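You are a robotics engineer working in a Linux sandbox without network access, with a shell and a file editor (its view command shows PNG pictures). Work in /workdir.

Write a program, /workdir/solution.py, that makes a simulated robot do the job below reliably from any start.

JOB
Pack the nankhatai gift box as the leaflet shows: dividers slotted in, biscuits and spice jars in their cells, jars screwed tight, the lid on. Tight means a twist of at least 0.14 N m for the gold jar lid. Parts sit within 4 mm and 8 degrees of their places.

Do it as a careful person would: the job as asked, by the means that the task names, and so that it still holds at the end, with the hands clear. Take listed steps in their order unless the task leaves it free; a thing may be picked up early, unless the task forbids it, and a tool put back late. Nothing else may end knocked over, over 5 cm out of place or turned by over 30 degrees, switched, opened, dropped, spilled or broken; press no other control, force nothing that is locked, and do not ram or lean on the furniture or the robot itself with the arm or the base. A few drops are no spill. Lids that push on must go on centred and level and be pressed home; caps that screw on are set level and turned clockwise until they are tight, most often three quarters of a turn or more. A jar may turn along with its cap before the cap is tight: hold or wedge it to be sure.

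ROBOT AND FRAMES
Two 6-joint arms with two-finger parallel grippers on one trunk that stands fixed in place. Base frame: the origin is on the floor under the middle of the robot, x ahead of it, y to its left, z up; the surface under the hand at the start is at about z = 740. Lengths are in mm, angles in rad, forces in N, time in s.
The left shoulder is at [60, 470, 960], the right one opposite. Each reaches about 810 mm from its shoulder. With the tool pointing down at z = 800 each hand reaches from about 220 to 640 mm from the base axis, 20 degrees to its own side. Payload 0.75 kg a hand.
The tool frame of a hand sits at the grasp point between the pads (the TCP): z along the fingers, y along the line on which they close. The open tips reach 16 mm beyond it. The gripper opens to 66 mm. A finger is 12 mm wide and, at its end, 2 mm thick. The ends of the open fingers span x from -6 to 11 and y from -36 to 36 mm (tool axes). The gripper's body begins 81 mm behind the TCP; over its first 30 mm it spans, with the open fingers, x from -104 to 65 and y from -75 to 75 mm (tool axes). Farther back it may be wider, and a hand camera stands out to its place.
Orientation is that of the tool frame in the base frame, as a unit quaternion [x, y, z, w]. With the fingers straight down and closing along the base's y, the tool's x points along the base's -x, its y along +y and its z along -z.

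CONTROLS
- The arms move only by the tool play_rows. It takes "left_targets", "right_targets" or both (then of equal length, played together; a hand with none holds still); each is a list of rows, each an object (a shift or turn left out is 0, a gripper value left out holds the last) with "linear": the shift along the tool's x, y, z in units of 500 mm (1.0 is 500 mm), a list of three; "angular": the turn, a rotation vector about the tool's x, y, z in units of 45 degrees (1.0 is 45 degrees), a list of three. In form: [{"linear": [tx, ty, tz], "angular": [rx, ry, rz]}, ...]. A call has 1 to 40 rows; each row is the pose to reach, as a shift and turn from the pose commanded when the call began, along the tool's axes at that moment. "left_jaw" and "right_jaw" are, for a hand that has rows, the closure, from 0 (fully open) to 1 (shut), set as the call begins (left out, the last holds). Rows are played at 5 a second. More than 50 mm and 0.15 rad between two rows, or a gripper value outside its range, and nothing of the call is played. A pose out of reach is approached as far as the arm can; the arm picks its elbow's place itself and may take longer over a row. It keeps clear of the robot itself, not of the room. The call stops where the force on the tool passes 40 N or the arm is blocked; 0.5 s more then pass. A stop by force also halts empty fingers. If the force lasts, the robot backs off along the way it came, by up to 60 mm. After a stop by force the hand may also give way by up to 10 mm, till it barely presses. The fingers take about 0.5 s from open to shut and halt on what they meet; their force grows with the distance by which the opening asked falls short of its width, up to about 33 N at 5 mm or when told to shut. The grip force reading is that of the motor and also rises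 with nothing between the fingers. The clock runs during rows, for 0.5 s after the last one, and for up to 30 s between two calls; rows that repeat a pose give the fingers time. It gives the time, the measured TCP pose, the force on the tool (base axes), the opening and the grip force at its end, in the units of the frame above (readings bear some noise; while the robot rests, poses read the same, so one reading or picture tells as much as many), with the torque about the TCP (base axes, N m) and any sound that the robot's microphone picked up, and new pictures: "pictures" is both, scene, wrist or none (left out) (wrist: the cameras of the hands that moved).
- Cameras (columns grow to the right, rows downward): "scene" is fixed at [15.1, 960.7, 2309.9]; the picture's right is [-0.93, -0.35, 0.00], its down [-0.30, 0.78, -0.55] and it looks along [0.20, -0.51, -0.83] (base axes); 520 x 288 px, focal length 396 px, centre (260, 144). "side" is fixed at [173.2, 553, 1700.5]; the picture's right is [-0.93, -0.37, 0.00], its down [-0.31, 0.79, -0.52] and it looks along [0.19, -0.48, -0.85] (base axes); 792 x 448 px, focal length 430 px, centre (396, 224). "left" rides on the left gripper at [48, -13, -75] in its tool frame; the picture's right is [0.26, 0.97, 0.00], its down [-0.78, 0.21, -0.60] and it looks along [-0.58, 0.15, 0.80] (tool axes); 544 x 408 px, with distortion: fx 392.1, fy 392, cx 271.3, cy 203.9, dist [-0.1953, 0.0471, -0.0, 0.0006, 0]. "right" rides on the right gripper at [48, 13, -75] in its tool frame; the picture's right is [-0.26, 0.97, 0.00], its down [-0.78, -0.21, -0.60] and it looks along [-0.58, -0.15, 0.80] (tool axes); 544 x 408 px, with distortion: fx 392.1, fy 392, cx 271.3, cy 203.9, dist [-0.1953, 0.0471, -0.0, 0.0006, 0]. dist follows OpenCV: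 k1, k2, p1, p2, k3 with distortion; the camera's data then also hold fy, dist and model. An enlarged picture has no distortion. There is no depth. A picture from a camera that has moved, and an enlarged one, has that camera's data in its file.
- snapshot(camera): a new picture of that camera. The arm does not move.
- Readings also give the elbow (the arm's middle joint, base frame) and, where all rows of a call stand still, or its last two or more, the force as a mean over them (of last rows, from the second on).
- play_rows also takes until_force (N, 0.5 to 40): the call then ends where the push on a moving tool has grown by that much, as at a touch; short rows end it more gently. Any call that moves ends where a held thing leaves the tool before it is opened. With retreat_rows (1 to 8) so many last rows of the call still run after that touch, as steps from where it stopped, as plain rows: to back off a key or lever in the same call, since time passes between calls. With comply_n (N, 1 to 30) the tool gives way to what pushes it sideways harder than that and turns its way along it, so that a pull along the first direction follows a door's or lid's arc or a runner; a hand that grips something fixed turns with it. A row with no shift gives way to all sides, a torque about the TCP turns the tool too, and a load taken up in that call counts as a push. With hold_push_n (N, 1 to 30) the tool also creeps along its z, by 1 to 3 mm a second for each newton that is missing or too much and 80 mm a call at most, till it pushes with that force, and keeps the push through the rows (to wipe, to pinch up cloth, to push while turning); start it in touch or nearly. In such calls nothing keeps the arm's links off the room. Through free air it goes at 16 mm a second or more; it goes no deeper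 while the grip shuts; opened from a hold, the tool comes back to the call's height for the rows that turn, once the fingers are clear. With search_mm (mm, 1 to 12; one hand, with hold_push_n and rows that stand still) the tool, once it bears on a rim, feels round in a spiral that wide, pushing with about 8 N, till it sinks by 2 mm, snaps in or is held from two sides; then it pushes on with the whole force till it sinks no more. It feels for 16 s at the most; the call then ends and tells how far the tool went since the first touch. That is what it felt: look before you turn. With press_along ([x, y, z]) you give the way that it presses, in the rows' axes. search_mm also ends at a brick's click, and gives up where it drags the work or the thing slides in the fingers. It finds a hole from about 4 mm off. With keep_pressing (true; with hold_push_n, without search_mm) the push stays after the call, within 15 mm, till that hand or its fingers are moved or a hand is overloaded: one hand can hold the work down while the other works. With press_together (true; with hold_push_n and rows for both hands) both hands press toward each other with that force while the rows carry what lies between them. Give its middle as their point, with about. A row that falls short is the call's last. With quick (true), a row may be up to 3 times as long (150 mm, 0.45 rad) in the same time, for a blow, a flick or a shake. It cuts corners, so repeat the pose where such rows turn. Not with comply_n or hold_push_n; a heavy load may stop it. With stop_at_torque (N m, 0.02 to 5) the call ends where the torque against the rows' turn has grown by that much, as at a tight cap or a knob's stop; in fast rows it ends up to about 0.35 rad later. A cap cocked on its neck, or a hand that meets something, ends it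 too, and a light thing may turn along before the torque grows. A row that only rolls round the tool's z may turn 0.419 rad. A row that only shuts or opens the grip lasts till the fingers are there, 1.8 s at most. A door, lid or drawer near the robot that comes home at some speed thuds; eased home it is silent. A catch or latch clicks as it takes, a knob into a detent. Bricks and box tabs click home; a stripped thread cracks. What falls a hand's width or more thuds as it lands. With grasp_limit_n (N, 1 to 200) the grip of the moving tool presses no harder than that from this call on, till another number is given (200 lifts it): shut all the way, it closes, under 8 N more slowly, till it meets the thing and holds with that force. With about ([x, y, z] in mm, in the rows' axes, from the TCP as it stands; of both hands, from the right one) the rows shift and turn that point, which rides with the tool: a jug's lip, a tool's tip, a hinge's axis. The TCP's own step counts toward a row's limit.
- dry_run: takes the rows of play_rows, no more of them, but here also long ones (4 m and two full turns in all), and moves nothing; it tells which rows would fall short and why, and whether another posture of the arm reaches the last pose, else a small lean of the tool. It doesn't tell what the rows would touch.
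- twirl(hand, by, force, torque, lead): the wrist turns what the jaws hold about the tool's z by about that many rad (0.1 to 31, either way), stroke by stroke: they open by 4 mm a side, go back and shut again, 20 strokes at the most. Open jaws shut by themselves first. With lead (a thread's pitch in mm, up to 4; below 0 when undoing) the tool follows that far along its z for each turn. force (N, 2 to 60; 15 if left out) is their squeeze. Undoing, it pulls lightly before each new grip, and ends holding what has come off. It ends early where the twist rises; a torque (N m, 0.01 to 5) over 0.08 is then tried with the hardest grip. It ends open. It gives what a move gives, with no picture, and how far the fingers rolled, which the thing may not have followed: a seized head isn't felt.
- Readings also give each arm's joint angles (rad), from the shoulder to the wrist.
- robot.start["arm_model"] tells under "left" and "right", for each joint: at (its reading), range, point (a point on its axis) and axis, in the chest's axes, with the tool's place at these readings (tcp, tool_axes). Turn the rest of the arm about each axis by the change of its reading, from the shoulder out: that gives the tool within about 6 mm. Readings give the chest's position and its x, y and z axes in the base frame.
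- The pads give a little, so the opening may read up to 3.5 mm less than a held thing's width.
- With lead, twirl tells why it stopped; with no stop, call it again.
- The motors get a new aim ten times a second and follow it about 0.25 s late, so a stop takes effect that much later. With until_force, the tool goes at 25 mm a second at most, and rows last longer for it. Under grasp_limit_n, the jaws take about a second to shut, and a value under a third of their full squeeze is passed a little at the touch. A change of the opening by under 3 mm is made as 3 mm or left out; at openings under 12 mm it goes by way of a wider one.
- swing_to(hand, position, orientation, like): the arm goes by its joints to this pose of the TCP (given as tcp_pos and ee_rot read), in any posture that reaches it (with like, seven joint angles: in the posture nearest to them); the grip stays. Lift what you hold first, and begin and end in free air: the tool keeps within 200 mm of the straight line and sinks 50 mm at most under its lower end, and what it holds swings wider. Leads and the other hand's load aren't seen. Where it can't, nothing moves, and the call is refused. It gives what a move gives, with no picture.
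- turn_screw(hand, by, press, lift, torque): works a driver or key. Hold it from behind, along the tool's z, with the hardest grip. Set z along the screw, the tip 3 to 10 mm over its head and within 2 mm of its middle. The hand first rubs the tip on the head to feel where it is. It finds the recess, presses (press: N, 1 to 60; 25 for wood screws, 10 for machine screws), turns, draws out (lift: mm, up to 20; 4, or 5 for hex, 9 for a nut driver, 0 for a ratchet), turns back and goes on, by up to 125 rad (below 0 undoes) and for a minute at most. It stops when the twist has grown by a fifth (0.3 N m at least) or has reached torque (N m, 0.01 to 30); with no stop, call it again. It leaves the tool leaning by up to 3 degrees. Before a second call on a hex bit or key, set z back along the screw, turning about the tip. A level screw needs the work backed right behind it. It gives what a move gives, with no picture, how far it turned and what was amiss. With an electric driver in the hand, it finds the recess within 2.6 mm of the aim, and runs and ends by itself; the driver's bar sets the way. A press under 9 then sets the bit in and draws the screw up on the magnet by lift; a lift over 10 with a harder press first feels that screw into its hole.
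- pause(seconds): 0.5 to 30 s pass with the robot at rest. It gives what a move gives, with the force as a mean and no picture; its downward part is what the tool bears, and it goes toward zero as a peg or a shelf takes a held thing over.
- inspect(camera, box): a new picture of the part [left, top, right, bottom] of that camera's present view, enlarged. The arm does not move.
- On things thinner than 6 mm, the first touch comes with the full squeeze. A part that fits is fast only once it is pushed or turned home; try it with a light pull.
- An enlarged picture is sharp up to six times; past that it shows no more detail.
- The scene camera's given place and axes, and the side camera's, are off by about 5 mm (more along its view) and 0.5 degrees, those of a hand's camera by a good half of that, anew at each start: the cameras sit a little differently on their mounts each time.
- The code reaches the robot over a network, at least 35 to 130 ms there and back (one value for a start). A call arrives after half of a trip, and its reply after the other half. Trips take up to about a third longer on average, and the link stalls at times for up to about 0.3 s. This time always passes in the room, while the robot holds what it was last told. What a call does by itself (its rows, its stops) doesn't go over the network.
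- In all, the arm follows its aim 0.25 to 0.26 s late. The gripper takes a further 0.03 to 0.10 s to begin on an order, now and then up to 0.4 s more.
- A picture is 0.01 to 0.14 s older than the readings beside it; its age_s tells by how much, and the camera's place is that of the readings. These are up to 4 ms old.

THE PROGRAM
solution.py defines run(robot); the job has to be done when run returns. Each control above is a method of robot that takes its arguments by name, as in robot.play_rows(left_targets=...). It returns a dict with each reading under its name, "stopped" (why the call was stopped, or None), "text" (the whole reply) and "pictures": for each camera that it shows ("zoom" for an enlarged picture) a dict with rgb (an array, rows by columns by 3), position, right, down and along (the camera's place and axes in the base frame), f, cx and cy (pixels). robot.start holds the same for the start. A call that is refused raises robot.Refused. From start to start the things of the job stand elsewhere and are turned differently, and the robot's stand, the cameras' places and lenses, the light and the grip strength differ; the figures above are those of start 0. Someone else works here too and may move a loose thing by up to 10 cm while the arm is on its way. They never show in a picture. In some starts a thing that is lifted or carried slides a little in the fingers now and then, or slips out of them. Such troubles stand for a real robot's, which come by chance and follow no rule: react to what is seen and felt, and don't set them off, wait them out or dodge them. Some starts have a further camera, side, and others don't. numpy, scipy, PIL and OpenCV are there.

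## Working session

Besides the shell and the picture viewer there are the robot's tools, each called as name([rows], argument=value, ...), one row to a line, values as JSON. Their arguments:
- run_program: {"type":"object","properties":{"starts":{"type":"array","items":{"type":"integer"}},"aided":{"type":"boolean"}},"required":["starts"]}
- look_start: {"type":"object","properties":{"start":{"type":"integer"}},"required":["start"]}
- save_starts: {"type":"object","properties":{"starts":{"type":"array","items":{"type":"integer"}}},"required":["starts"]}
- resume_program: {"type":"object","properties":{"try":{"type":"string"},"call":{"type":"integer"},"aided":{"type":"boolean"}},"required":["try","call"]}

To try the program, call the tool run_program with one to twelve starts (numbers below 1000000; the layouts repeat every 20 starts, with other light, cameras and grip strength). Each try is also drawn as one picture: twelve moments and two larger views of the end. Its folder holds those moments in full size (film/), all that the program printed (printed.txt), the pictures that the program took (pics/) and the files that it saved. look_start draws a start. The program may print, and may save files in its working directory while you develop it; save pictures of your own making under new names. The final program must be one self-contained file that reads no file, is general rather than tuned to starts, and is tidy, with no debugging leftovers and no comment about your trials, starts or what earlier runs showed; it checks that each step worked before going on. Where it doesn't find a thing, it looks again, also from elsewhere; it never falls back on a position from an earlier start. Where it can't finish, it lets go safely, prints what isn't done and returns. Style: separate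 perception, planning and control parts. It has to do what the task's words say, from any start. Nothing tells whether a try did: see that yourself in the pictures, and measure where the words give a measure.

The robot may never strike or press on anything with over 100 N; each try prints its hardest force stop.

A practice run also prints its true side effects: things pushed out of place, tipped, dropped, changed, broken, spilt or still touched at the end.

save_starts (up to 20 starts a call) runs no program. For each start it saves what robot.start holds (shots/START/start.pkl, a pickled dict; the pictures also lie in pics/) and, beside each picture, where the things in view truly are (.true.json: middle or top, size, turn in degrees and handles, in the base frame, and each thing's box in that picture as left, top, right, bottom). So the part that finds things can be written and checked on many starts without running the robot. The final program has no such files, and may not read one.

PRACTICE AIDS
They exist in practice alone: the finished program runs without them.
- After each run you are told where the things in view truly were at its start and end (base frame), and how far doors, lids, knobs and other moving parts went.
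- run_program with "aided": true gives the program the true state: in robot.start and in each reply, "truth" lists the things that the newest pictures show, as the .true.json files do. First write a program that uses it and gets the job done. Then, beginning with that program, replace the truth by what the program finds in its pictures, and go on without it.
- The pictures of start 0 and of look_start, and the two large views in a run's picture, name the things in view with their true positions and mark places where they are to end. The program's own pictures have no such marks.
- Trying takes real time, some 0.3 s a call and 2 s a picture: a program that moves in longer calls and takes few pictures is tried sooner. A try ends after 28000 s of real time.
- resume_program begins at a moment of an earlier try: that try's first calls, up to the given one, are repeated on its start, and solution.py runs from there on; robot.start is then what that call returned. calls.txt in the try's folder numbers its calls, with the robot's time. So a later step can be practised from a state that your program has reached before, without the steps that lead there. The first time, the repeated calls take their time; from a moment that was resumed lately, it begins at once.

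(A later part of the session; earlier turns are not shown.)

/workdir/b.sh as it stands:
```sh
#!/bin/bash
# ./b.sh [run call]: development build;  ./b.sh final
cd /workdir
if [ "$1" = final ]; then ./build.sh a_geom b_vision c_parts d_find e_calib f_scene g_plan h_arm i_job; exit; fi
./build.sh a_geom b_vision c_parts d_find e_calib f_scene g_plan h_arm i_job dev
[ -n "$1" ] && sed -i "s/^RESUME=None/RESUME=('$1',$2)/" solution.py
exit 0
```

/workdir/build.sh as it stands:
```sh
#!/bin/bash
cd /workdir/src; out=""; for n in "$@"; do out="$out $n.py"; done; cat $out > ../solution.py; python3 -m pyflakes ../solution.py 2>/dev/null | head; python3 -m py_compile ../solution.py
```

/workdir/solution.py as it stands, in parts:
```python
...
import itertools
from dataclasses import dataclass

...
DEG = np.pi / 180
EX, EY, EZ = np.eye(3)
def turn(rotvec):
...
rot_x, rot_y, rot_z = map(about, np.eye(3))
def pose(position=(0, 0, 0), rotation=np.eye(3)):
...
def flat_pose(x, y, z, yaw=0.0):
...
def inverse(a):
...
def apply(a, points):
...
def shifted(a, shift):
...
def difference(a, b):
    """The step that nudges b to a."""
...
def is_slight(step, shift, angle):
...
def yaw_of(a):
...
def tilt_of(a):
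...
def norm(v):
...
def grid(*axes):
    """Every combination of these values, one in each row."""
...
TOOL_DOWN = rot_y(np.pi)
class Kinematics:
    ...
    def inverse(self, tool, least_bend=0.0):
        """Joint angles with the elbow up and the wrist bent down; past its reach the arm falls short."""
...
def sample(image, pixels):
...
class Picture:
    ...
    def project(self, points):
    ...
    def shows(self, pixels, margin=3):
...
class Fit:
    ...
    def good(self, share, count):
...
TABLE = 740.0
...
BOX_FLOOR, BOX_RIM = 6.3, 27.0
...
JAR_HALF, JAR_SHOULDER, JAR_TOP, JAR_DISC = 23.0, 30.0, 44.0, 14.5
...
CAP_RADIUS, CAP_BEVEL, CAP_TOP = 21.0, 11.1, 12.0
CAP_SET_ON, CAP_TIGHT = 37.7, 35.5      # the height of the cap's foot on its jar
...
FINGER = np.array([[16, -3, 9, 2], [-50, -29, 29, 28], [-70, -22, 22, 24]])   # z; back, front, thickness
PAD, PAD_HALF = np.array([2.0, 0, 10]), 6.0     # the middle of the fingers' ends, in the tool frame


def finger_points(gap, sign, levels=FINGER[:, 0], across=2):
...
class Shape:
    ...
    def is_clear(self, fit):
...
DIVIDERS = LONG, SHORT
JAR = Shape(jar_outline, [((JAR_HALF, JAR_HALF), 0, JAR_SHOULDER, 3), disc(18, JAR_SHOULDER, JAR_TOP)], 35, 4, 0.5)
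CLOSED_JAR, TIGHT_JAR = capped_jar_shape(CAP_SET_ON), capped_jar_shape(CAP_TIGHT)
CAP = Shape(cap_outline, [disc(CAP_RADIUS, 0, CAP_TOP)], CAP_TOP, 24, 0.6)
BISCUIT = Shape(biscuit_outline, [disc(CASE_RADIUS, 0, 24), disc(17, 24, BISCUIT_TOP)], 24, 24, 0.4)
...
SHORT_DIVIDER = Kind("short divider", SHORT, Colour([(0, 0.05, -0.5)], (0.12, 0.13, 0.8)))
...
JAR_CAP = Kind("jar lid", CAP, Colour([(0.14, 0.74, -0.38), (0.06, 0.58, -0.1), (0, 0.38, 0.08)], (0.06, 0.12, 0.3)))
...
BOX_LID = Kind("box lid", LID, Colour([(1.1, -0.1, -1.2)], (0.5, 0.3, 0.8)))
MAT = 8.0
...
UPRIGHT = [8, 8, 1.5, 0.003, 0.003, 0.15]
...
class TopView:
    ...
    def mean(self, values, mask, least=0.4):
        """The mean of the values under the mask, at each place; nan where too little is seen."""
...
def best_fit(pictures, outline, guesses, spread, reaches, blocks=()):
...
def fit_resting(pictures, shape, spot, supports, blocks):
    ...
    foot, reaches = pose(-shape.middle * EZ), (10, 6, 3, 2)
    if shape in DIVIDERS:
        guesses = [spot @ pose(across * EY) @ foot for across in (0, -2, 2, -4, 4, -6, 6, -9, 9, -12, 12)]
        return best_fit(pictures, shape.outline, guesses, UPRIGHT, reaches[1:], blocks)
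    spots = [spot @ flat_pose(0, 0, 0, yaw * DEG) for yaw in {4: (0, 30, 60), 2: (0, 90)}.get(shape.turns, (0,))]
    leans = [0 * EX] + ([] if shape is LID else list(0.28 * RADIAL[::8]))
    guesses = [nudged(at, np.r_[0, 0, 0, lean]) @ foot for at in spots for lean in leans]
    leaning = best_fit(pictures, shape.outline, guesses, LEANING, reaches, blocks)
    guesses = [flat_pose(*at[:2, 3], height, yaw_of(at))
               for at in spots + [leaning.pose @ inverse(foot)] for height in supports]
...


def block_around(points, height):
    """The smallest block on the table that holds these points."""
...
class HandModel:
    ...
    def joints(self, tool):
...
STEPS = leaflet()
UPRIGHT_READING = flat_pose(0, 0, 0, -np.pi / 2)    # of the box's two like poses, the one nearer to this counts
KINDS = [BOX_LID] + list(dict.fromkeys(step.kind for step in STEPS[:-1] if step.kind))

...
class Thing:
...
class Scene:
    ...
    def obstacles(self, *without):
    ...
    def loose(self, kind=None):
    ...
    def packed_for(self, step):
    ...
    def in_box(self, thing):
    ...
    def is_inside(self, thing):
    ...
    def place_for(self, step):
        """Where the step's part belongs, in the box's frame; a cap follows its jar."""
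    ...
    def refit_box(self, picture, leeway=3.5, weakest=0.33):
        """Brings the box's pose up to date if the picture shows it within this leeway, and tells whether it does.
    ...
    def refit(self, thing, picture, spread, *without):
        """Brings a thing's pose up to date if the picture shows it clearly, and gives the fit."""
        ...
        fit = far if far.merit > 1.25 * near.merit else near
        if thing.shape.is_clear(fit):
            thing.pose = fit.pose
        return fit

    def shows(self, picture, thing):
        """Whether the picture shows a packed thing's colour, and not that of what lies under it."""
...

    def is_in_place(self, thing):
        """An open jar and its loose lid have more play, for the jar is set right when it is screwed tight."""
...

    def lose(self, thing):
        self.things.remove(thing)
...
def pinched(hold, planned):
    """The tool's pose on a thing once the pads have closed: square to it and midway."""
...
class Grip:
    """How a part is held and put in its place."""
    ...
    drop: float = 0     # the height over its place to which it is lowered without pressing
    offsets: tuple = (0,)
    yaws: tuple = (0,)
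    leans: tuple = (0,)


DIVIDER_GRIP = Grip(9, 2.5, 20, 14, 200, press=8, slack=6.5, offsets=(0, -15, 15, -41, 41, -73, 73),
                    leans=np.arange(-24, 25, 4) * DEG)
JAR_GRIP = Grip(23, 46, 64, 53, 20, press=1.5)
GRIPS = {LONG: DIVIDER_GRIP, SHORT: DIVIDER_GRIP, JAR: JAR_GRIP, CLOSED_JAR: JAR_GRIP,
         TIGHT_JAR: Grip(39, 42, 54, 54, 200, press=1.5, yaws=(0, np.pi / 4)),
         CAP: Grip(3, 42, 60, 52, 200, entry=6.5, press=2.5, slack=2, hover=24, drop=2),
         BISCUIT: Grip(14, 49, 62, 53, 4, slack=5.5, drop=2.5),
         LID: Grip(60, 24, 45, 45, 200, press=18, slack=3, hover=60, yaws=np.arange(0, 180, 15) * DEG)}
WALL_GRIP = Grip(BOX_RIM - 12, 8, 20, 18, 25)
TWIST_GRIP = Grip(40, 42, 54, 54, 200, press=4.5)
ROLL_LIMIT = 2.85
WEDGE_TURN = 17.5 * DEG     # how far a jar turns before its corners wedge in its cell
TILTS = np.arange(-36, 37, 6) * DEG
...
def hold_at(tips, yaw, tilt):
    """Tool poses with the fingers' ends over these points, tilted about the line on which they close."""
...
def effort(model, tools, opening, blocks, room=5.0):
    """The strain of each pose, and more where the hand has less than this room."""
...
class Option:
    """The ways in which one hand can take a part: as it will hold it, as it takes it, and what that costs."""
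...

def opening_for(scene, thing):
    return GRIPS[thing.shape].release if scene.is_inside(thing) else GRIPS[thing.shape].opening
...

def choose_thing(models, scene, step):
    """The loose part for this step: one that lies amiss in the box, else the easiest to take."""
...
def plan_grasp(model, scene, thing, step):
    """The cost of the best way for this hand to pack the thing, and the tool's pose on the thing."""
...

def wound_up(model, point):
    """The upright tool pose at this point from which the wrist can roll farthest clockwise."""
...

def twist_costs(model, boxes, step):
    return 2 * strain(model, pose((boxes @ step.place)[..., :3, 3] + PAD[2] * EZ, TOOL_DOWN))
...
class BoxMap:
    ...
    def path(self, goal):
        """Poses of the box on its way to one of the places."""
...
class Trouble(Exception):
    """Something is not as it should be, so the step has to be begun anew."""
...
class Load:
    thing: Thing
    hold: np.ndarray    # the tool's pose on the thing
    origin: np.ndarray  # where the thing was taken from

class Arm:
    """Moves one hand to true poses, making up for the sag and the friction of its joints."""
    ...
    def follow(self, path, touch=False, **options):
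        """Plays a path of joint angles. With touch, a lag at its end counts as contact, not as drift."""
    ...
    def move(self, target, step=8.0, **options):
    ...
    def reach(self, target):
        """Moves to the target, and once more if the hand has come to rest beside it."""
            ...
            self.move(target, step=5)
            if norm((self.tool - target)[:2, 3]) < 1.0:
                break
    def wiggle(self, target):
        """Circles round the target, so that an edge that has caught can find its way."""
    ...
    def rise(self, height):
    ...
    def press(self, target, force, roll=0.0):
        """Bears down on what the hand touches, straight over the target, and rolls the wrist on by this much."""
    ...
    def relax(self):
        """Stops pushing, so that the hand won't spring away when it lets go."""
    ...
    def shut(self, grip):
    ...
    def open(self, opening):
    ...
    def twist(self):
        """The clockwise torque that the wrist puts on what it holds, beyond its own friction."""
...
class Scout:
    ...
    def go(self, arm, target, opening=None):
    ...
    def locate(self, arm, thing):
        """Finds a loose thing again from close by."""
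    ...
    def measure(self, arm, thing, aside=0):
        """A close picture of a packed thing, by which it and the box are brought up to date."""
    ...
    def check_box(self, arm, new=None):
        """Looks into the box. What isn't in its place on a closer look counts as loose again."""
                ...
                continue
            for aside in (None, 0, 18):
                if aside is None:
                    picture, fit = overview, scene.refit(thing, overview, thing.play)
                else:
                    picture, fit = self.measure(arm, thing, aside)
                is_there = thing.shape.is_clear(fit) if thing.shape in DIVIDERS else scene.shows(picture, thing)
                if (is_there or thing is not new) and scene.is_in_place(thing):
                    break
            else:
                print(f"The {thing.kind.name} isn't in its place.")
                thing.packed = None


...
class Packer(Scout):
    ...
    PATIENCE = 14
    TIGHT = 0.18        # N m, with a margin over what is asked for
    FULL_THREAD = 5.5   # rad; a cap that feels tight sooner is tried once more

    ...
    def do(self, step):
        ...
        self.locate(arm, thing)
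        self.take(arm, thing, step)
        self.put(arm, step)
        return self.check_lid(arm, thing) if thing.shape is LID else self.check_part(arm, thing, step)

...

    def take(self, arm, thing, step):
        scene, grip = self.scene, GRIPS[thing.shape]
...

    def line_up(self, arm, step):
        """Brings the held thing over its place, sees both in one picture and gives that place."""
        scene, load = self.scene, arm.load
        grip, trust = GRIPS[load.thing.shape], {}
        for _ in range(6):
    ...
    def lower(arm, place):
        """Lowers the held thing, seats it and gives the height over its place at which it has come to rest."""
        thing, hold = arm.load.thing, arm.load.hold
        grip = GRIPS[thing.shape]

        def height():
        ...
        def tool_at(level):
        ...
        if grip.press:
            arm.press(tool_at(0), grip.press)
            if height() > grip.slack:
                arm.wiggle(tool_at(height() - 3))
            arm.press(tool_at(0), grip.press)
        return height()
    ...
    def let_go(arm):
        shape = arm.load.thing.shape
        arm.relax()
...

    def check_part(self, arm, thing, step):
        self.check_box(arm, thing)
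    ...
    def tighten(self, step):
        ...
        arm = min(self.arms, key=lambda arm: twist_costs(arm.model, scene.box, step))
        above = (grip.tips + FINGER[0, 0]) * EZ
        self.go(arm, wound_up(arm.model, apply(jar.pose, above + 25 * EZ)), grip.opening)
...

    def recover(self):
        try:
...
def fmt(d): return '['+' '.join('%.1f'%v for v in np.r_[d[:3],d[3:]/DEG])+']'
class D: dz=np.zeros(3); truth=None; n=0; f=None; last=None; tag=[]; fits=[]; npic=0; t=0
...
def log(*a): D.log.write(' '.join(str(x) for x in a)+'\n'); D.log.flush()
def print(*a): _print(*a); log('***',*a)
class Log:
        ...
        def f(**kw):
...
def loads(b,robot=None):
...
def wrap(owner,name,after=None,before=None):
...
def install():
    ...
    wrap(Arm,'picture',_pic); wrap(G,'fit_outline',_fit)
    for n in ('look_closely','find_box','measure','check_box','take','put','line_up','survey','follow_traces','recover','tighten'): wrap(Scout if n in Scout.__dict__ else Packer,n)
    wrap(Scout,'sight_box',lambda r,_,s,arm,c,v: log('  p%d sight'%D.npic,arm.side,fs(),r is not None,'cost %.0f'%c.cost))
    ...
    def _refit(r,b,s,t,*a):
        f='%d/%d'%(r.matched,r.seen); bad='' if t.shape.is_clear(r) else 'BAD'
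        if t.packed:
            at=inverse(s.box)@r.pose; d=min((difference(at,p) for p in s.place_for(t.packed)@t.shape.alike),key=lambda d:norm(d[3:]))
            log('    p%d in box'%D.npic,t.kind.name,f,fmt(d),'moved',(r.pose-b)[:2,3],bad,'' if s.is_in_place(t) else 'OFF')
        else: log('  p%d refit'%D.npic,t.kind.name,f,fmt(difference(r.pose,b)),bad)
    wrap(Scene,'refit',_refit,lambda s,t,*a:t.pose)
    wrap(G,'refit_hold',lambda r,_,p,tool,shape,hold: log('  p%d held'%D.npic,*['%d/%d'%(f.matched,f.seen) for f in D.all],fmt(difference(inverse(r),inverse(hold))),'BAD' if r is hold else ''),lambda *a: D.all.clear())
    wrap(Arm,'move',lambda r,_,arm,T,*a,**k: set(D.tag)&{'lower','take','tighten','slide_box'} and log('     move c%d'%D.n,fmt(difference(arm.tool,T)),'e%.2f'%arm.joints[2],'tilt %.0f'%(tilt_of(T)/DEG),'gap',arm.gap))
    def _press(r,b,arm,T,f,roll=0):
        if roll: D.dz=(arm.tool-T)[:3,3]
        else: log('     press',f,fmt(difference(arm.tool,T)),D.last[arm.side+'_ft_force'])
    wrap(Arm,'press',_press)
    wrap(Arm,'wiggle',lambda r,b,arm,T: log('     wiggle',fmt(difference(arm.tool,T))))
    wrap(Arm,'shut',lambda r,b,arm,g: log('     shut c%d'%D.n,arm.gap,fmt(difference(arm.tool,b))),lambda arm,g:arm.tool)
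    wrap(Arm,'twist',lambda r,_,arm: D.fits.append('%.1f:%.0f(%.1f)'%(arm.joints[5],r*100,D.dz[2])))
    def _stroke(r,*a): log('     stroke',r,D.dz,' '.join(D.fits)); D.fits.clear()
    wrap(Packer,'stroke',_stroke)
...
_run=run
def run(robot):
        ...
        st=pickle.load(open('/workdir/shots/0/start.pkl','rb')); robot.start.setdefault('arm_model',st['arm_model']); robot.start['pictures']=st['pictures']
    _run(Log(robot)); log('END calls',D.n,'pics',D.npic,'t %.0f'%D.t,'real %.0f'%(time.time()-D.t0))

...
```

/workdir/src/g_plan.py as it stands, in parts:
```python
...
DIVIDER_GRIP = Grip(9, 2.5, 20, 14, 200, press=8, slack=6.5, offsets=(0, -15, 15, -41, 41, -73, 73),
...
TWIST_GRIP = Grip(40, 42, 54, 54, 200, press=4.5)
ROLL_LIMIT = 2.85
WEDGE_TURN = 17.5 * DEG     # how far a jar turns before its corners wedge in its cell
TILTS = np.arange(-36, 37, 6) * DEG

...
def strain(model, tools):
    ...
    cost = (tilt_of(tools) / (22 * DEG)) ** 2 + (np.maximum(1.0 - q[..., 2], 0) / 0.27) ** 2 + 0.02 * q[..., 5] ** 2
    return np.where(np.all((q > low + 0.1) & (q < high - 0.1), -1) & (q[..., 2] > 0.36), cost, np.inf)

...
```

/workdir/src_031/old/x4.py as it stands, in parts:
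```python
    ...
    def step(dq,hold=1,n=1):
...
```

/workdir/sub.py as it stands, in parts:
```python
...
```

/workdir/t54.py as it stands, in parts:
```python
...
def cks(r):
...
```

View /workdir/v/o.png

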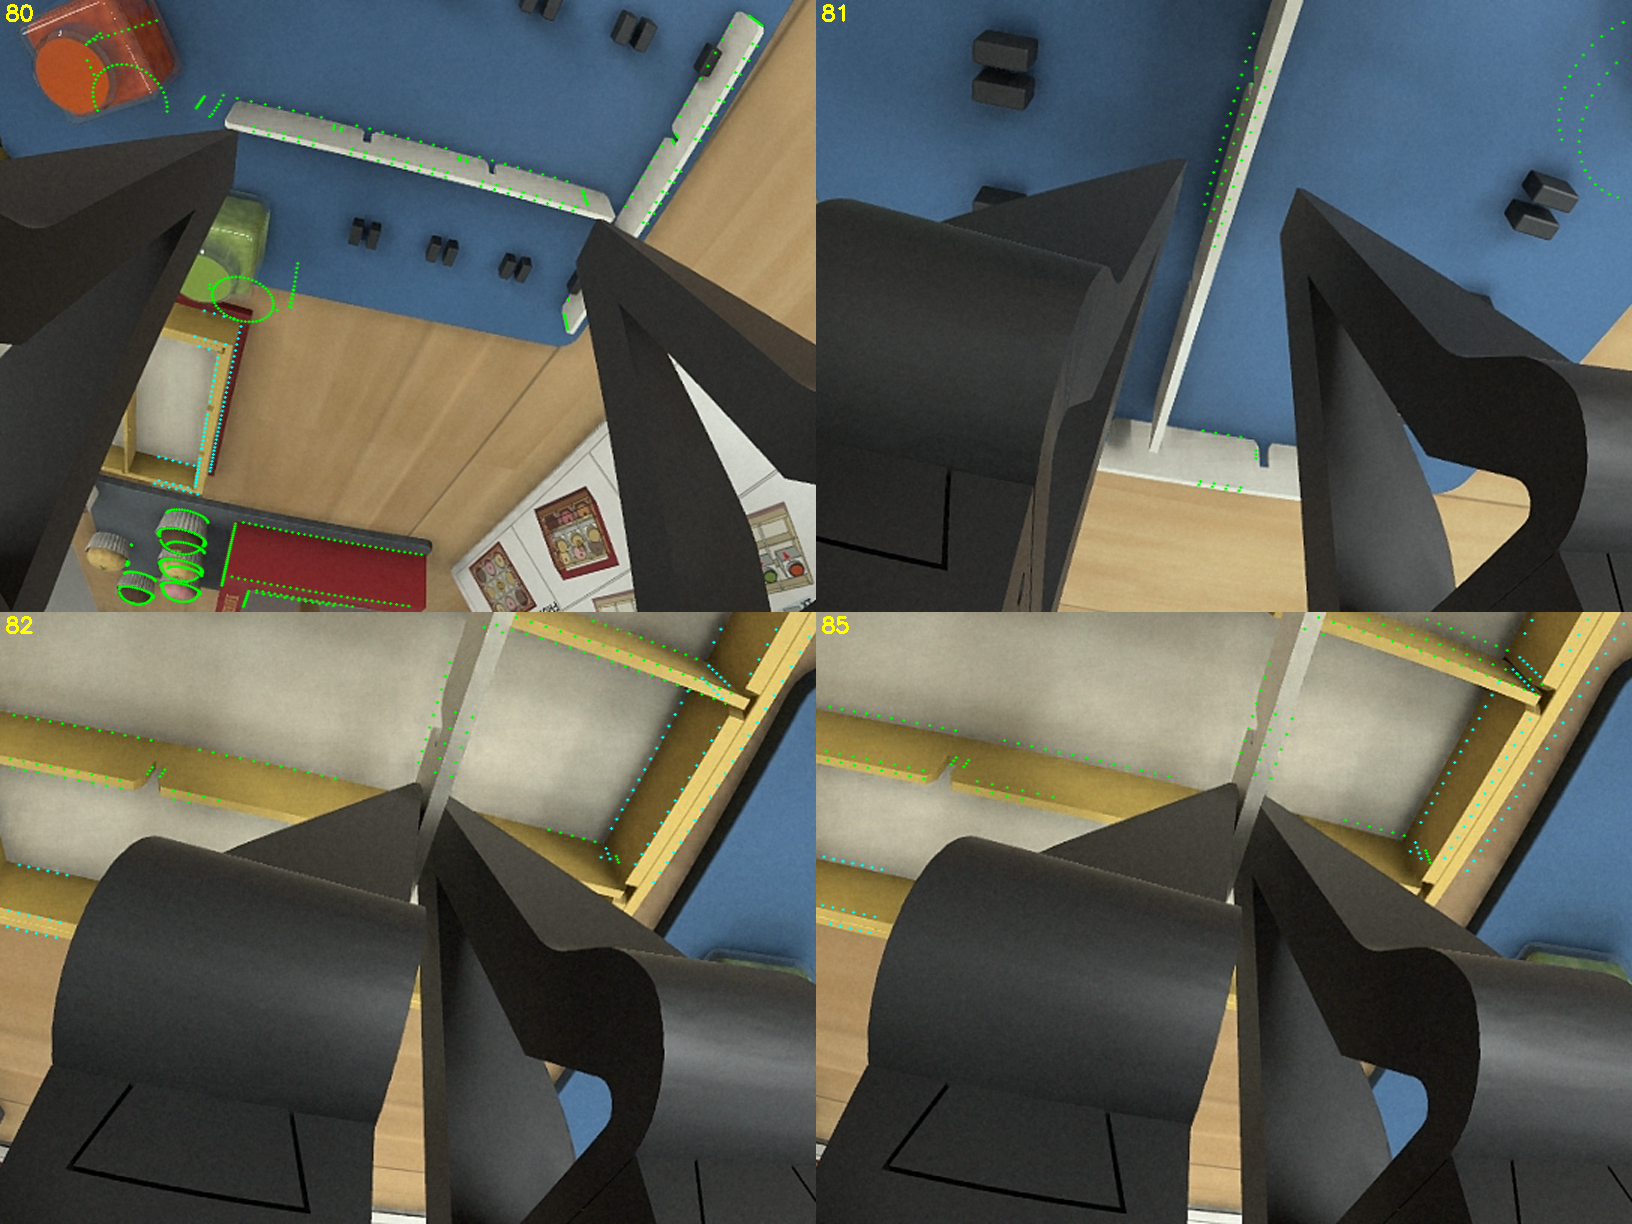

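```bash
cd /workdir; cp -r src src_037; cat > e.py <<'EOF'
from sub import *
sub('a_','from dataclasses import dataclass','from dataclasses import dataclass, replace')
# --- finding
between('d_','''    if shape in DIVIDERS:
        guesses = [spot @ pose(across''','    spots = [spot @ flat_pose','''    if shape in DIVIDERS:
        guess = spot @ foot
        for way in (0.7 * EY, EX):
            guesses = [guess @ pose(shift * way) for shift in (0, -3, 3, -6, 6, -9, 9, -13, 13, -17, 17)]
            fit = best_fit(pictures, shape.outline, guesses, UPRIGHT, reaches[1:], blocks)
            guess = fit.pose
        return fit
''')
sub('d_','def block_around(','''def squared_up(picture, jar):
    """A capped jar's pose, turned so that the edges in its glass and its filling run along its sides."""
    line, eye = np.arange(-23.5, 23.6, 0.5), picture.camera[:3, 3]
    square = grid(line, line, [JAR_SHOULDER - 1]).reshape(len(line), -1, 3)
    near_sides = (abs(line[1:-1, None]) > 15) & (abs(line) < 21)

    def straightness(at):
        points = apply(at, square)
        pixels, total = picture.project(points), 0.0
        seen, values = picture.shows(pixels), sample(picture.tones, pixels)
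        for height in jar[2, 3] + CAP_TIGHT + np.array([0, CAP_TOP]):
            passing = points + (eye - points) * (height - points[..., 2:]) / (eye[2] - points[..., 2:])
            seen &= norm(passing[..., :2] - jar[:2, 3]) > CAP_RADIUS + 1.5
        for rows, mask in ((values, seen), (values.swapaxes(0, 1), seen.T)):
            steps, counts = rows[2:] - rows[:-2], mask[2:] & mask[:-2] & near_sides
            steps *= (counts / (norm(steps) + 0.05))[..., None]
            total += (norm(steps.sum(1)) ** 2 / (counts.sum(1) + 10)).sum()
        return total

    return max(jar @ flat_pose(0, 0, 0, np.array(sorted(range(-24, 25), key=abs)) * DEG), key=straightness)


def block_around(''')
sub('f_','''        if thing.shape.is_clear(fit):
            thing.pose = fit.pose
        return fit''','''        if thing.shape.is_clear(fit):
            thing.pose = squared_up(picture, fit.pose) if thing.shape is TIGHT_JAR else fit.pose
        return fit''')
between('f_','    def is_in_place(','    def lose(','''    def misfit(self, thing, step):
        """How far the thing is from the step's place: aside, in height and in angle."""
        places, at = self.place_for(step) @ thing.shape.alike, self.in_box(thing)
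        off = apply(at, thing.shape.middle * EZ) - apply(places[0], thing.shape.middle * EZ)
        askew = min(norm(difference(at, place)[3:]) for place in places) if thing.shape.turns < 24 else tilt_of(at)
        return np.array([norm(off[:2]), abs(off[2]), askew / DEG])

    def is_in_place(self, thing):
        return np.all(self.misfit(thing, thing.packed) < LEEWAY.get(thing.shape, (3.3, 3, 6)))

    def is_in_cell(self, thing, step):
        """Whether a part stands on the floor of its cell, so that a nudge will set it right."""
        return (thing.shape in (TIGHT_JAR, BISCUIT) and tilt_of(thing.pose) < 8 * DEG
                and np.all(self.misfit(thing, step) < (10, 4, 45)))

''')
sub('f_','''KINDS = [BOX_LID]''','''# A jar that is still open and its loose lid have more leeway, for the jar is set right when it is screwed tight.
LEEWAY = {JAR: (11, 3, 20), CLOSED_JAR: (11, 3, 25), CAP: (7, 3, 13), TIGHT_JAR: (2.7, 3, 5.5), BISCUIT: (2.9, 3, 6)}
KINDS = [BOX_LID]''')
# --- planning
sub('g_','''    offsets: tuple = (0,)
''','''    offsets: tuple = (0,)
    lifts: tuple = (0,)
''')
between('g_','DIVIDER_GRIP = ','JAR_GRIP = ','''DIVIDER_GRIP = Grip(9, 2.5, 20, 14, 200, press=8, slack=6.5, offsets=(0, -15, 15, -41, 41, -73, 73), lifts=(0, 4),
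                    leans=np.array([0, 4, 7, 10, 12, 14, 17, 20, -4, -7, -10, -12, -14, -17, -20]) * DEG)
''')
sub('g_','BISCUIT: Grip(14, 49, 62, 53, 4, slack=5.5, drop=2.5),','BISCUIT: Grip(15, 49, 62, 53, 4, slack=9, drop=5.5),')
sub('g_','''TWIST_GRIP = Grip(40, 42, 54, 54, 200, press=4.5)''','''DOME_GRIP = Grip(23, 43.5, 54, 52, 4)
TWIST_GRIP = Grip(41.5, 42, 54, 54, 200, press=1)''')
sub('g_','WEDGE_TURN = 17.5 * DEG     #','WEDGE_TURN = 23 * DEG       #')
between('g_','def opening_for(','def choose_thing','''def grip_for(scene, thing):
    """In the box the hand opens less, and there is no room for it beside a biscuit's case."""
    grip = GRIPS[thing.shape]
    if not scene.is_inside(thing):
        return grip
    if thing.shape is BISCUIT and scene.in_box(thing)[2, 3] < BOX_FLOOR + 4:
        return DOME_GRIP
    return replace(grip, opening=grip.release)


def take_option(model, scene, thing, roughly=False):
    """A divider at the edge of reach may be taken by a hand that leans; it straightens as it comes free.

    The deeper such a grip, the more it binds the divider in its holder.
    """
    grip, blocks = grip_for(scene, thing), [] if roughly else scene.obstacles(thing)
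    offset, lift, yaw, tilt = grid(grip.offsets, grip.lifts, grip.yaws, TILTS).T
    holds = hold_at(np.outer(offset, EX) + np.outer(grip.tips + lift, EZ), yaw, tilt)
    leans, pivot = np.array(grip.leans, float), pose((grip.tips + PAD_HALF) * EZ)
    changes = (pivot @ pose(rotation=rot_x(leans)) @ inverse(pivot))[:, None] @ thing.shape.alike
    grasps = changes.reshape(-1, 4, 4) @ holds[:, None]
    binding = np.outer(1 - lift / 10, np.repeat(leans / (4 * DEG), thing.shape.turns) ** 2)
    costs = (effort(model, thing.pose @ grasps, grip.opening, blocks) + binding
             + ((offset / 70) ** 2 + lift / 3)[:, None])
    keep = np.isfinite(costs.min(1))
    return Option(model, holds[keep], grasps[np.arange(len(holds)), costs.argmin(1)][keep], costs.min(1)[keep])


''')
between('g_','def wound_up(','def twist_costs','''def upright(model, tips, roll):
    """The upright tool pose with the fingers' ends round this point and the wrist rolled to this angle."""
    tool = model.tool(np.r_[model.joints(hold_at(tips, 0.0, 0.0))[:5], roll])
    return hold_at(tips, yaw_of(tool @ pose(rotation=TOOL_DOWN)), 0.0)


''')
# --- arm
sub('h_','''    thing: Thing
    hold''','''    thing: Thing
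    grip: Grip
    hold''')
sub('h_','''            if norm((self.tool - target)[:2, 3]) < 1.0:''','''            if norm((self.tool - target)[:3, 3] * [1, 1, 0.4]) < 1.1:''')
# --- job
between('i_','''            for aside in (None, 0, 18):''','''            else:
                print(f"The {thing.kind.name} isn't in its place''','''            for aside in (None, 0, 18):
                if aside is None:
                    picture, fit = overview, scene.refit(thing, overview, thing.play)
                else:
                    picture, fit = self.measure(arm, thing, aside)
                if thing.shape in DIVIDERS:
                    is_there = thing.shape.is_clear(fit)
                else:
                    is_there = fit.good(0.35, 15) and (thing is not new or scene.shows(picture, thing))
                if is_there and scene.is_in_place(thing):
                    break
''')
sub('i_','''    TIGHT = 0.18        # N m, with a margin over what is asked for
''','''    TIGHT = 0.14        # N m
''')
sub('i_','''        self.take(arm, thing, step)
        self.put(arm, step)
''','''        self.grasp(arm, thing, step)
        if scene.is_in_cell(thing, step):
            self.nudge(arm, step)
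        else:
            self.lift(arm)
            self.put(arm, step)
''')
between('i_','    def take(','    def line_up','''    def grasp(self, arm, thing, step):
        scene = self.scene
        for _ in range(3):
            grip, before = grip_for(scene, thing), thing.pose
            cost, grasp = plan_grasp(arm.model, scene, thing, step)
            if not np.isfinite(cost):
                raise Trouble(f"the {thing.kind.name} is out of reach")
            self.go(arm, thing.pose @ shifted(grasp, (thing.shape.top - grip.tips + 14) * EZ), grip.opening)
            picture, lean = arm.picture(), 0.015 + 0.4 * tilt_of(thing.pose)
            if scene.is_inside(thing):
                scene.refit_box(picture)
            if not thing.shape.is_clear(scene.refit(thing, picture, [2.5, 2.5, 1.5, lean, lean, 0.04])):
                self.locate(arm, thing)
            elif is_slight(difference(thing.pose, before), 4, 5 * DEG):
                break
        else:
            raise Trouble(f"the {thing.kind.name} isn't seen clearly")
        arm.move(thing.pose @ shifted(grasp, (thing.shape.top - grip.tips + 3) * EZ))
        arm.move(thing.pose @ grasp, step=6)
        arm.shut(grip)
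        arm.load = Load(thing, grip, pinched(inverse(thing.pose) @ arm.tool, grasp), thing.pose)

    @staticmethod
    def lift(arm):
        load = arm.load
        for height in (24, 14, 14):
            arm.rise(height)
            if (load.thing.pose - load.origin)[2, 3] > 14:
                return
        raise Trouble(f"the {load.thing.kind.name} is stuck")

    def nudge(self, arm, step):
        """Slides the held thing to the middle of its cell."""
        thing = arm.load.thing
        place = min(self.scene.box @ step.place @ thing.shape.alike, key=lambda at: norm(difference(at, thing.pose)))
        now = flat_pose(*thing.middle[:2], place[2, 3], yaw_of(thing.pose))
        arm.reach(shifted(place, EZ) @ inverse(now) @ arm.tool)
        self.let_go(arm)
        thing.pose, thing.packed = place, step

    def put(self, arm, step):
        thing = arm.load.thing
        for attempt in range(6):
            place = self.line_up(arm, step)
            if self.lower(arm, place) < arm.load.grip.slack + 0.3 * attempt:
                break
            print(f"The {thing.kind.name} has caught on something.")
            arm.relax()
            arm.rise(24)
            if step.jar:
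                self.measure(arm.other, self.scene.packed_for(step.jar))
        else:
            raise Trouble(f"the {thing.kind.name} won't go in")
        self.let_go(arm)
        thing.pose, thing.packed = flat_pose(*thing.pose[:2, 3], place[2, 3], yaw_of(thing.pose)), step

''')
sub('i_','grip, trust = GRIPS[load.thing.shape], {}','grip, trust = load.grip, {}')
sub('i_','''        thing, hold = arm.load.thing, arm.load.hold
        grip = GRIPS[thing.shape]
''','''        thing, grip, hold = arm.load.thing, arm.load.grip, arm.load.hold
''')
sub('i_','''            arm.press(tool_at(0), grip.press)
        return height()''','''            arm.press(tool_at(0), grip.press)
        elif norm((thing.pose - place)[:2, 3]) > 1.2:
            arm.reach(tool_at(grip.drop))
        return height()''')
between('i_','''        shape = arm.load.thing.shape''','    def check_part','''        shape, grip = arm.load.thing.shape, arm.load.grip
        arm.relax()
        arm.open(grip.release)
        arm.rise(shape.top - grip.tips + 12)

''')
between('i_','''        above = (grip.tips + FINGER''','    def recover','''        self.go(arm, upright(arm.model, apply(jar.pose, (grip.tips + 25) * EZ), -ROLL_LIMIT), grip.opening)
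        picture = arm.picture()
        is_seen = scene.refit_box(picture)
        cap = Thing(JAR_CAP, jar.pose @ pose(CAP_SET_ON * EZ))
        if not (is_seen and CAP.is_clear(scene.refit(cap, picture, [2.5, 2.5, 1.5, 0.01, 0.01, 0.01], jar))):
            raise Trouble(f"the lid of the {jar.kind.name} isn't where it was")
        axis = apply(scene.box @ step.jar.place, grip.tips * EZ)
        middle, turned, was_stiff = cap.pose[:2, 3], 0.0, False
        for _ in range(5):
            arm.reach(upright(arm.model, np.r_[middle, axis[2]], -ROLL_LIMIT))
            arm.shut(grip)
            is_stiff = self.stroke(arm, axis)
            arm.relax()
            middle, turned = apply(arm.tool, PAD)[:2], turned + arm.joints[5] + ROLL_LIMIT
            if is_stiff and (was_stiff or turned > self.FULL_THREAD):
                jar.shape = TIGHT_JAR
                square = upright(arm.model, apply(arm.tool, FINGER_END), arm.joints[5] - WEDGE_TURN)
                arm.move(square, touch=True)
                arm.reach(shifted(square, (axis - apply(square, FINGER_END)) * [1, 1, 0] + EZ))
                arm.relax()
                break
            was_stiff = is_stiff
            arm.open(grip.release)
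            arm.rise(9)
            arm.follow([np.r_[arm.joints[:5], -ROLL_LIMIT]])
        jar.pose = flat_pose(*apply(arm.tool, PAD)[:2], jar.pose[2, 3], yaw_of(scene.box))
        arm.open(grip.release)
        arm.rise(25)
        self.check_box(arm)

    def stroke(self, arm, axis):
        """Rolls the wrist clockwise round the axis; True once the twist is over its mark beyond the readings' doubt.

        The hand presses harder while the twist lasts, so that the box doesn't turn. The stroke ends
        early where the fingers slip off the cap's middle or slide down it.
        """
        twists, gap = np.zeros(2), arm.gap
        while arm.joints[5] < ROLL_LIMIT - 0.2 and (twists > 0.1).sum() < 12:
            roll = 0.3 if twists[-1] < 0.05 and twists[-2] < 0.09 else 0.06
            arm.press(upright(arm.model, axis, arm.joints[5] + roll), TWIST_GRIP.press + 0.3 * (twists > 0.1).sum(), roll)
            twists = np.r_[twists, arm.twist()]
            if (twists[-2:].min() > self.TIGHT + 0.06
                    or any(twists[-count:].mean() > self.TIGHT + 0.075 / count ** 0.5 for count in range(3, 9))):
                return True
            if apply(arm.tool, FINGER_END)[2] < axis[2] - 5 or arm.gap < gap - 1.3:
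                break
        return False

    def free_hands(self):
        """Puts back what is held, lets go and rises."""
        for arm in self.arms:
            load = arm.load
            arm.relax()
            if load and arm.holds(load.grip):
                if norm((load.thing.pose - load.origin)[:2, 3]) > 10:
                    self.go(arm, shifted(load.origin, 30 * EZ) @ load.hold)
                    arm.reach(shifted(load.origin, 12 * EZ) @ load.hold)
                arm.move(load.origin @ load.hold, step=5, touch=True)
                if (load.thing.pose - load.origin)[2, 3] > 4:
                    arm.wiggle(load.origin @ load.hold)
                self.let_go(arm)
                continue
            if load:
                fallen = load.thing.pose
                load.thing.pose = flat_pose(*fallen[:2, 3], load.origin[2, 3], yaw_of(fallen))
            arm.open(min(arm.gap + 10, Arm.OPEN))
            if arm.tool[2, 3] < TABLE + 110:
                arm.rise(50)

''')
sub('c_','''PAD, PAD_HALF = np.array([2.0, 0, 10]), 6.0     # the middle of the fingers' ends, in the tool frame
''','''PAD, PAD_HALF = np.array([2.0, 0, 10]), 6.0     # the middle of the fingers' ends, in the tool frame
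FINGER_END = PAD + PAD_HALF * EZ
''')
sub('dev',"'check_box','take','put'","'check_box','grasp','lift','nudge','put'")
sub('dev',"{'lower','take','tighten','slide_box'}","{'lower','grasp','lift','nudge','tighten','slide_box'}")
sub('dev',"        if t.packed:\n            at=inverse(s.box)@r.pose;","        if t.packed:\n            at=inverse(s.box)@(r.pose if bad else t.pose);")
sub('dev',"else: log('  p%d refit'%D.npic,t.kind.name,f,fmt(difference(r.pose,b)),bad)","else: log('  p%d refit'%D.npic,t.kind.name,f,fmt(difference(r.pose if bad else t.pose,b)),bad)")
sub('dev',"    wrap(Arm,'wiggle'","""    def _follow(r,b,arm,path,touch=False,**k): D.ff.append((arm.side,'/'.join(D.tag),touch,arm.load and arm.load.thing.kind.name,b,np.array(path[-3:]),D.cmd,D.drag,arm.joints.copy()))
    def _play(r,b,arm,*a,**k): D.cmd,D.drag=arm.command.copy(),arm.drag.copy()
    D.ff=[]; wrap(Arm,'play',_play); wrap(Arm,'follow',_follow,lambda arm,*a,**k:(arm.joints.copy(),arm.command.copy(),arm.drag.copy()))
    wrap(Arm,'wiggle'""")
sub('dev',"    _run(Log(robot)); log(","    try: _run(Log(robot))\n    finally: pickle.dump(D.ff,open('ff.pkl','wb'))\n    log(")
sub('dev',"if roll: D.dz=(arm.tool-T)[:3,3]","if roll: D.dz=(arm.tool-T)[:3,3]; D.gap=arm.gap")
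sub('dev',"'%.1f:%.0f(%.1f)'%(arm.joints[5],r*100,D.dz[2])","'%.0f'%(r*100)")
sub('dev',"def _stroke(r,*a): log('     stroke',r,D.dz,' '.join(D.fits))","def _stroke(r,b,s,arm,axis): log('     stroke',r,D.dz,'q%.2f'%arm.joints[5],'gap',arm.gap,':',' '.join(D.fits))")
EOF
python3 e.py && ./b.sh && python3 -m pyflakes solution.py 2>/dev/null | head; cat > t63.py <<'EOF'
from t54 import *
for r,c in (('035_start104',186),('035_start118',164),('035_start118',144),('035_start115',124)):
    K=cks(r); c=min(K,key=lambda k:abs(k-c)); P=loads(K[c]); sc=P.scene; m=P.models[0]
    if r[-1]=='4':
        sc.fixtures=[b for b in sc.fixtures if b.half[2]<MAT]; t=sc.loose(SHORT_DIVIDER)[0]; sc.things.append(Thing(t.kind,shifted(t.pose,40*EX))) if len(sc.loose(SHORT_DIVIDER))<2 else 0
    for t in sc.loose(SHORT_DIVIDER):
        t0=time.time(); o=take_option(m,sc,t); t1=time.time()-t0; cost,g=plan_grasp(m,sc,t,STEPS[2]); T=t.pose@g
        print(r,t.pose[:3,3],'t %.1f'%t1,'cost %.1f e%.2f tilt %.0f lean %.0f'%(cost,m.joints(T)[2],tilt_of(T)/DEG,np.arcsin(g[2,1])/DEG),apply(g,PAD))
EOF
python3 t63.py
```

```text
035_start104 [659.  238.9 747.9] t 0.3 cost 5.8 e0.69 tilt 18 lean -4 [73.   0.4 20.5]
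035_start104 [699.  238.9 747.9] t 0.0 cost 15.7 e0.72 tilt 21 lean -17 [73.   1.5 19.9]
035_start118 [697.5 354.9 745.5] t 0.2 cost 10.7 e0.72 tilt 15 lean 14 [41.   1.1 19.5]
035_start118 [657.1 354.7 746.2] t 1.1 cost 2.4 e0.75 tilt 7 lean 4 [41.   0.  15.6]
035_start118 [697.5 354.9 745.5] t 0.2 cost 10.7 e0.72 tilt 15 lean 14 [41.   1.1 19.5]
035_start115 [612.6 352.1 747.5] t 1.9 cost 0.1 e0.92 tilt 0 lean 0 [ 0.  0. 15.]
035_start115 [652.7 352.2 747.6] t 0.7 cost 2.4 e0.76 tilt 7 lean 4 [41.   0.  15.6]
```

```bash
cd /workdir; cat > t64.py <<'EOF'
from t54 import *
np.set_printoptions(precision=2)
P=loads(cks('035_start104')[186]); sc=P.scene; m=P.models[0]; t=sc.loose(SHORT_DIVIDER)[0]; t.pose=shifted(t.pose,40*EX)
print(m.kinematics.limits.T, m.kinematics.shoulder, m.offsets, m.base[:3,3])
for lean in (10,12,14,17):
    DIVIDER_GRIP.leans=np.array([-lean,lean])*DEG
    o=take_option(m,sc,t,True)
    for k in np.argsort(o.costs)[:3]:
        T=t.pose@o.grasps[k]; print(lean,'%.1f'%o.costs[k],m.joints(T),'t%.0f'%(tilt_of(o.holds[k])/DEG),apply(o.holds[k],PAD),T[:3,3],(T[:3,3]-199.7*T[:3,2]))
EOF
python3 t64.py
```

```text
[[-3.05 -1.82  0.03 -3.05 -1.83 -3.05]
 [ 3.05  1.22  3.11  3.05  2.2   3.05]] [ 59.9 470.1 959.9] [ 0.02 -0.    0.01 -0.04  0.02 -0.  ] [-1.05 -0.25  2.37]
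17 15.3 [-0.22  1.11  0.72 -0.12  0.96 -1.7 ] t12 [73.    0.   20.12] [692.18 315.72 776.79] [633.63 355.3  963.57]
17 15.3 [-0.23  1.11  0.71 -0.12  0.96  1.43] t12 [-73.     0.    20.12] [692.06 311.8  777.58] [633.51 351.38 964.36]
17 15.4 [-0.19  1.1   0.76 -0.27  0.93 -1.58] t18 [73.    0.   20.56] [692.15 316.68 776.76] [634.52 376.49 958.37]
```

```bash
cd /workdir; cat > e.py <<'EOF'
from sub import *
sub('g_','''    return np.where(np.all((q > low + 0.1) & (q < high - 0.1), -1) & (q[..., 2] > 0.36), cost, np.inf)''',
'''    return np.where(np.all((q > low + [0.1, 0.1, 0.33, 0.1, 0.1, 0.1]) & (q < high - [0.1, 0.035, 0.1, 0.1, 0.1, 0.1]), -1),
                    cost, np.inf)''')
sub('g_','''(q > low + [0.1, 0.1, 0.33, 0.1, 0.1, 0.1]) & (q < high - [0.1, 0.035, 0.1, 0.1, 0.1, 0.1]), -1),
                    cost, np.inf)''','''(q > low + JOINT_MARGINS) & (q < high - JOINT_MARGINS), -1), cost, np.inf)''')
sub('g_','ROLL_LIMIT = 2.85\n','ROLL_LIMIT = 2.85\nJOINT_MARGINS = np.array([0.1, 0.035, 0.33, 0.1, 0.1, 0.1])\n')
sub('g_','[0, 4, 7, 10, 12, 14, 17, 20, -4, -7, -10, -12, -14, -17, -20]','[0, 3, 6, 9, 11, 13, 15, 18, 21]')
sub('g_','''                    leans=np.array([0, 3, 6, 9, 11, 13, 15, 18, 21]) * DEG)''','''                    leans=np.r_[-21:-15:3, -15:-9:2, -9:9:3, 9:15:2, 15:22:3] * DEG)''')
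EOF
python3 e.py; python3 t63.py; ./b.sh
```

```text
035_start104 [659.  238.9 747.9] t 0.5 cost 5.6 e0.73 tilt 13 lean -6 [73.   0.5 20.1]
035_start104 [699.  238.9 747.9] t 0.1 cost 13.1 e0.57 tilt 22 lean -13 [73.   1.3 20.4]
035_start118 [697.5 354.9 745.5] t 0.4 cost 9.3 e0.56 tilt 13 lean 11 [41.   0.9 19.5]
035_start118 [657.1 354.7 746.2] t 1.4 cost 2.3 e0.71 tilt 7 lean 3 [41.   0.  15.6]
035_start118 [697.5 354.9 745.5] t 0.3 cost 9.3 e0.56 tilt 13 lean 11 [41.   0.9 19.5]
035_start115 [612.6 352.1 747.5] t 2.4 cost 0.1 e0.92 tilt 0 lean 0 [ 0.  0. 15.]
035_start115 [652.7 352.2 747.6] t 1.0 cost 2.2 e0.72 tilt 7 lean 3 [41.   0.  15.6]
```

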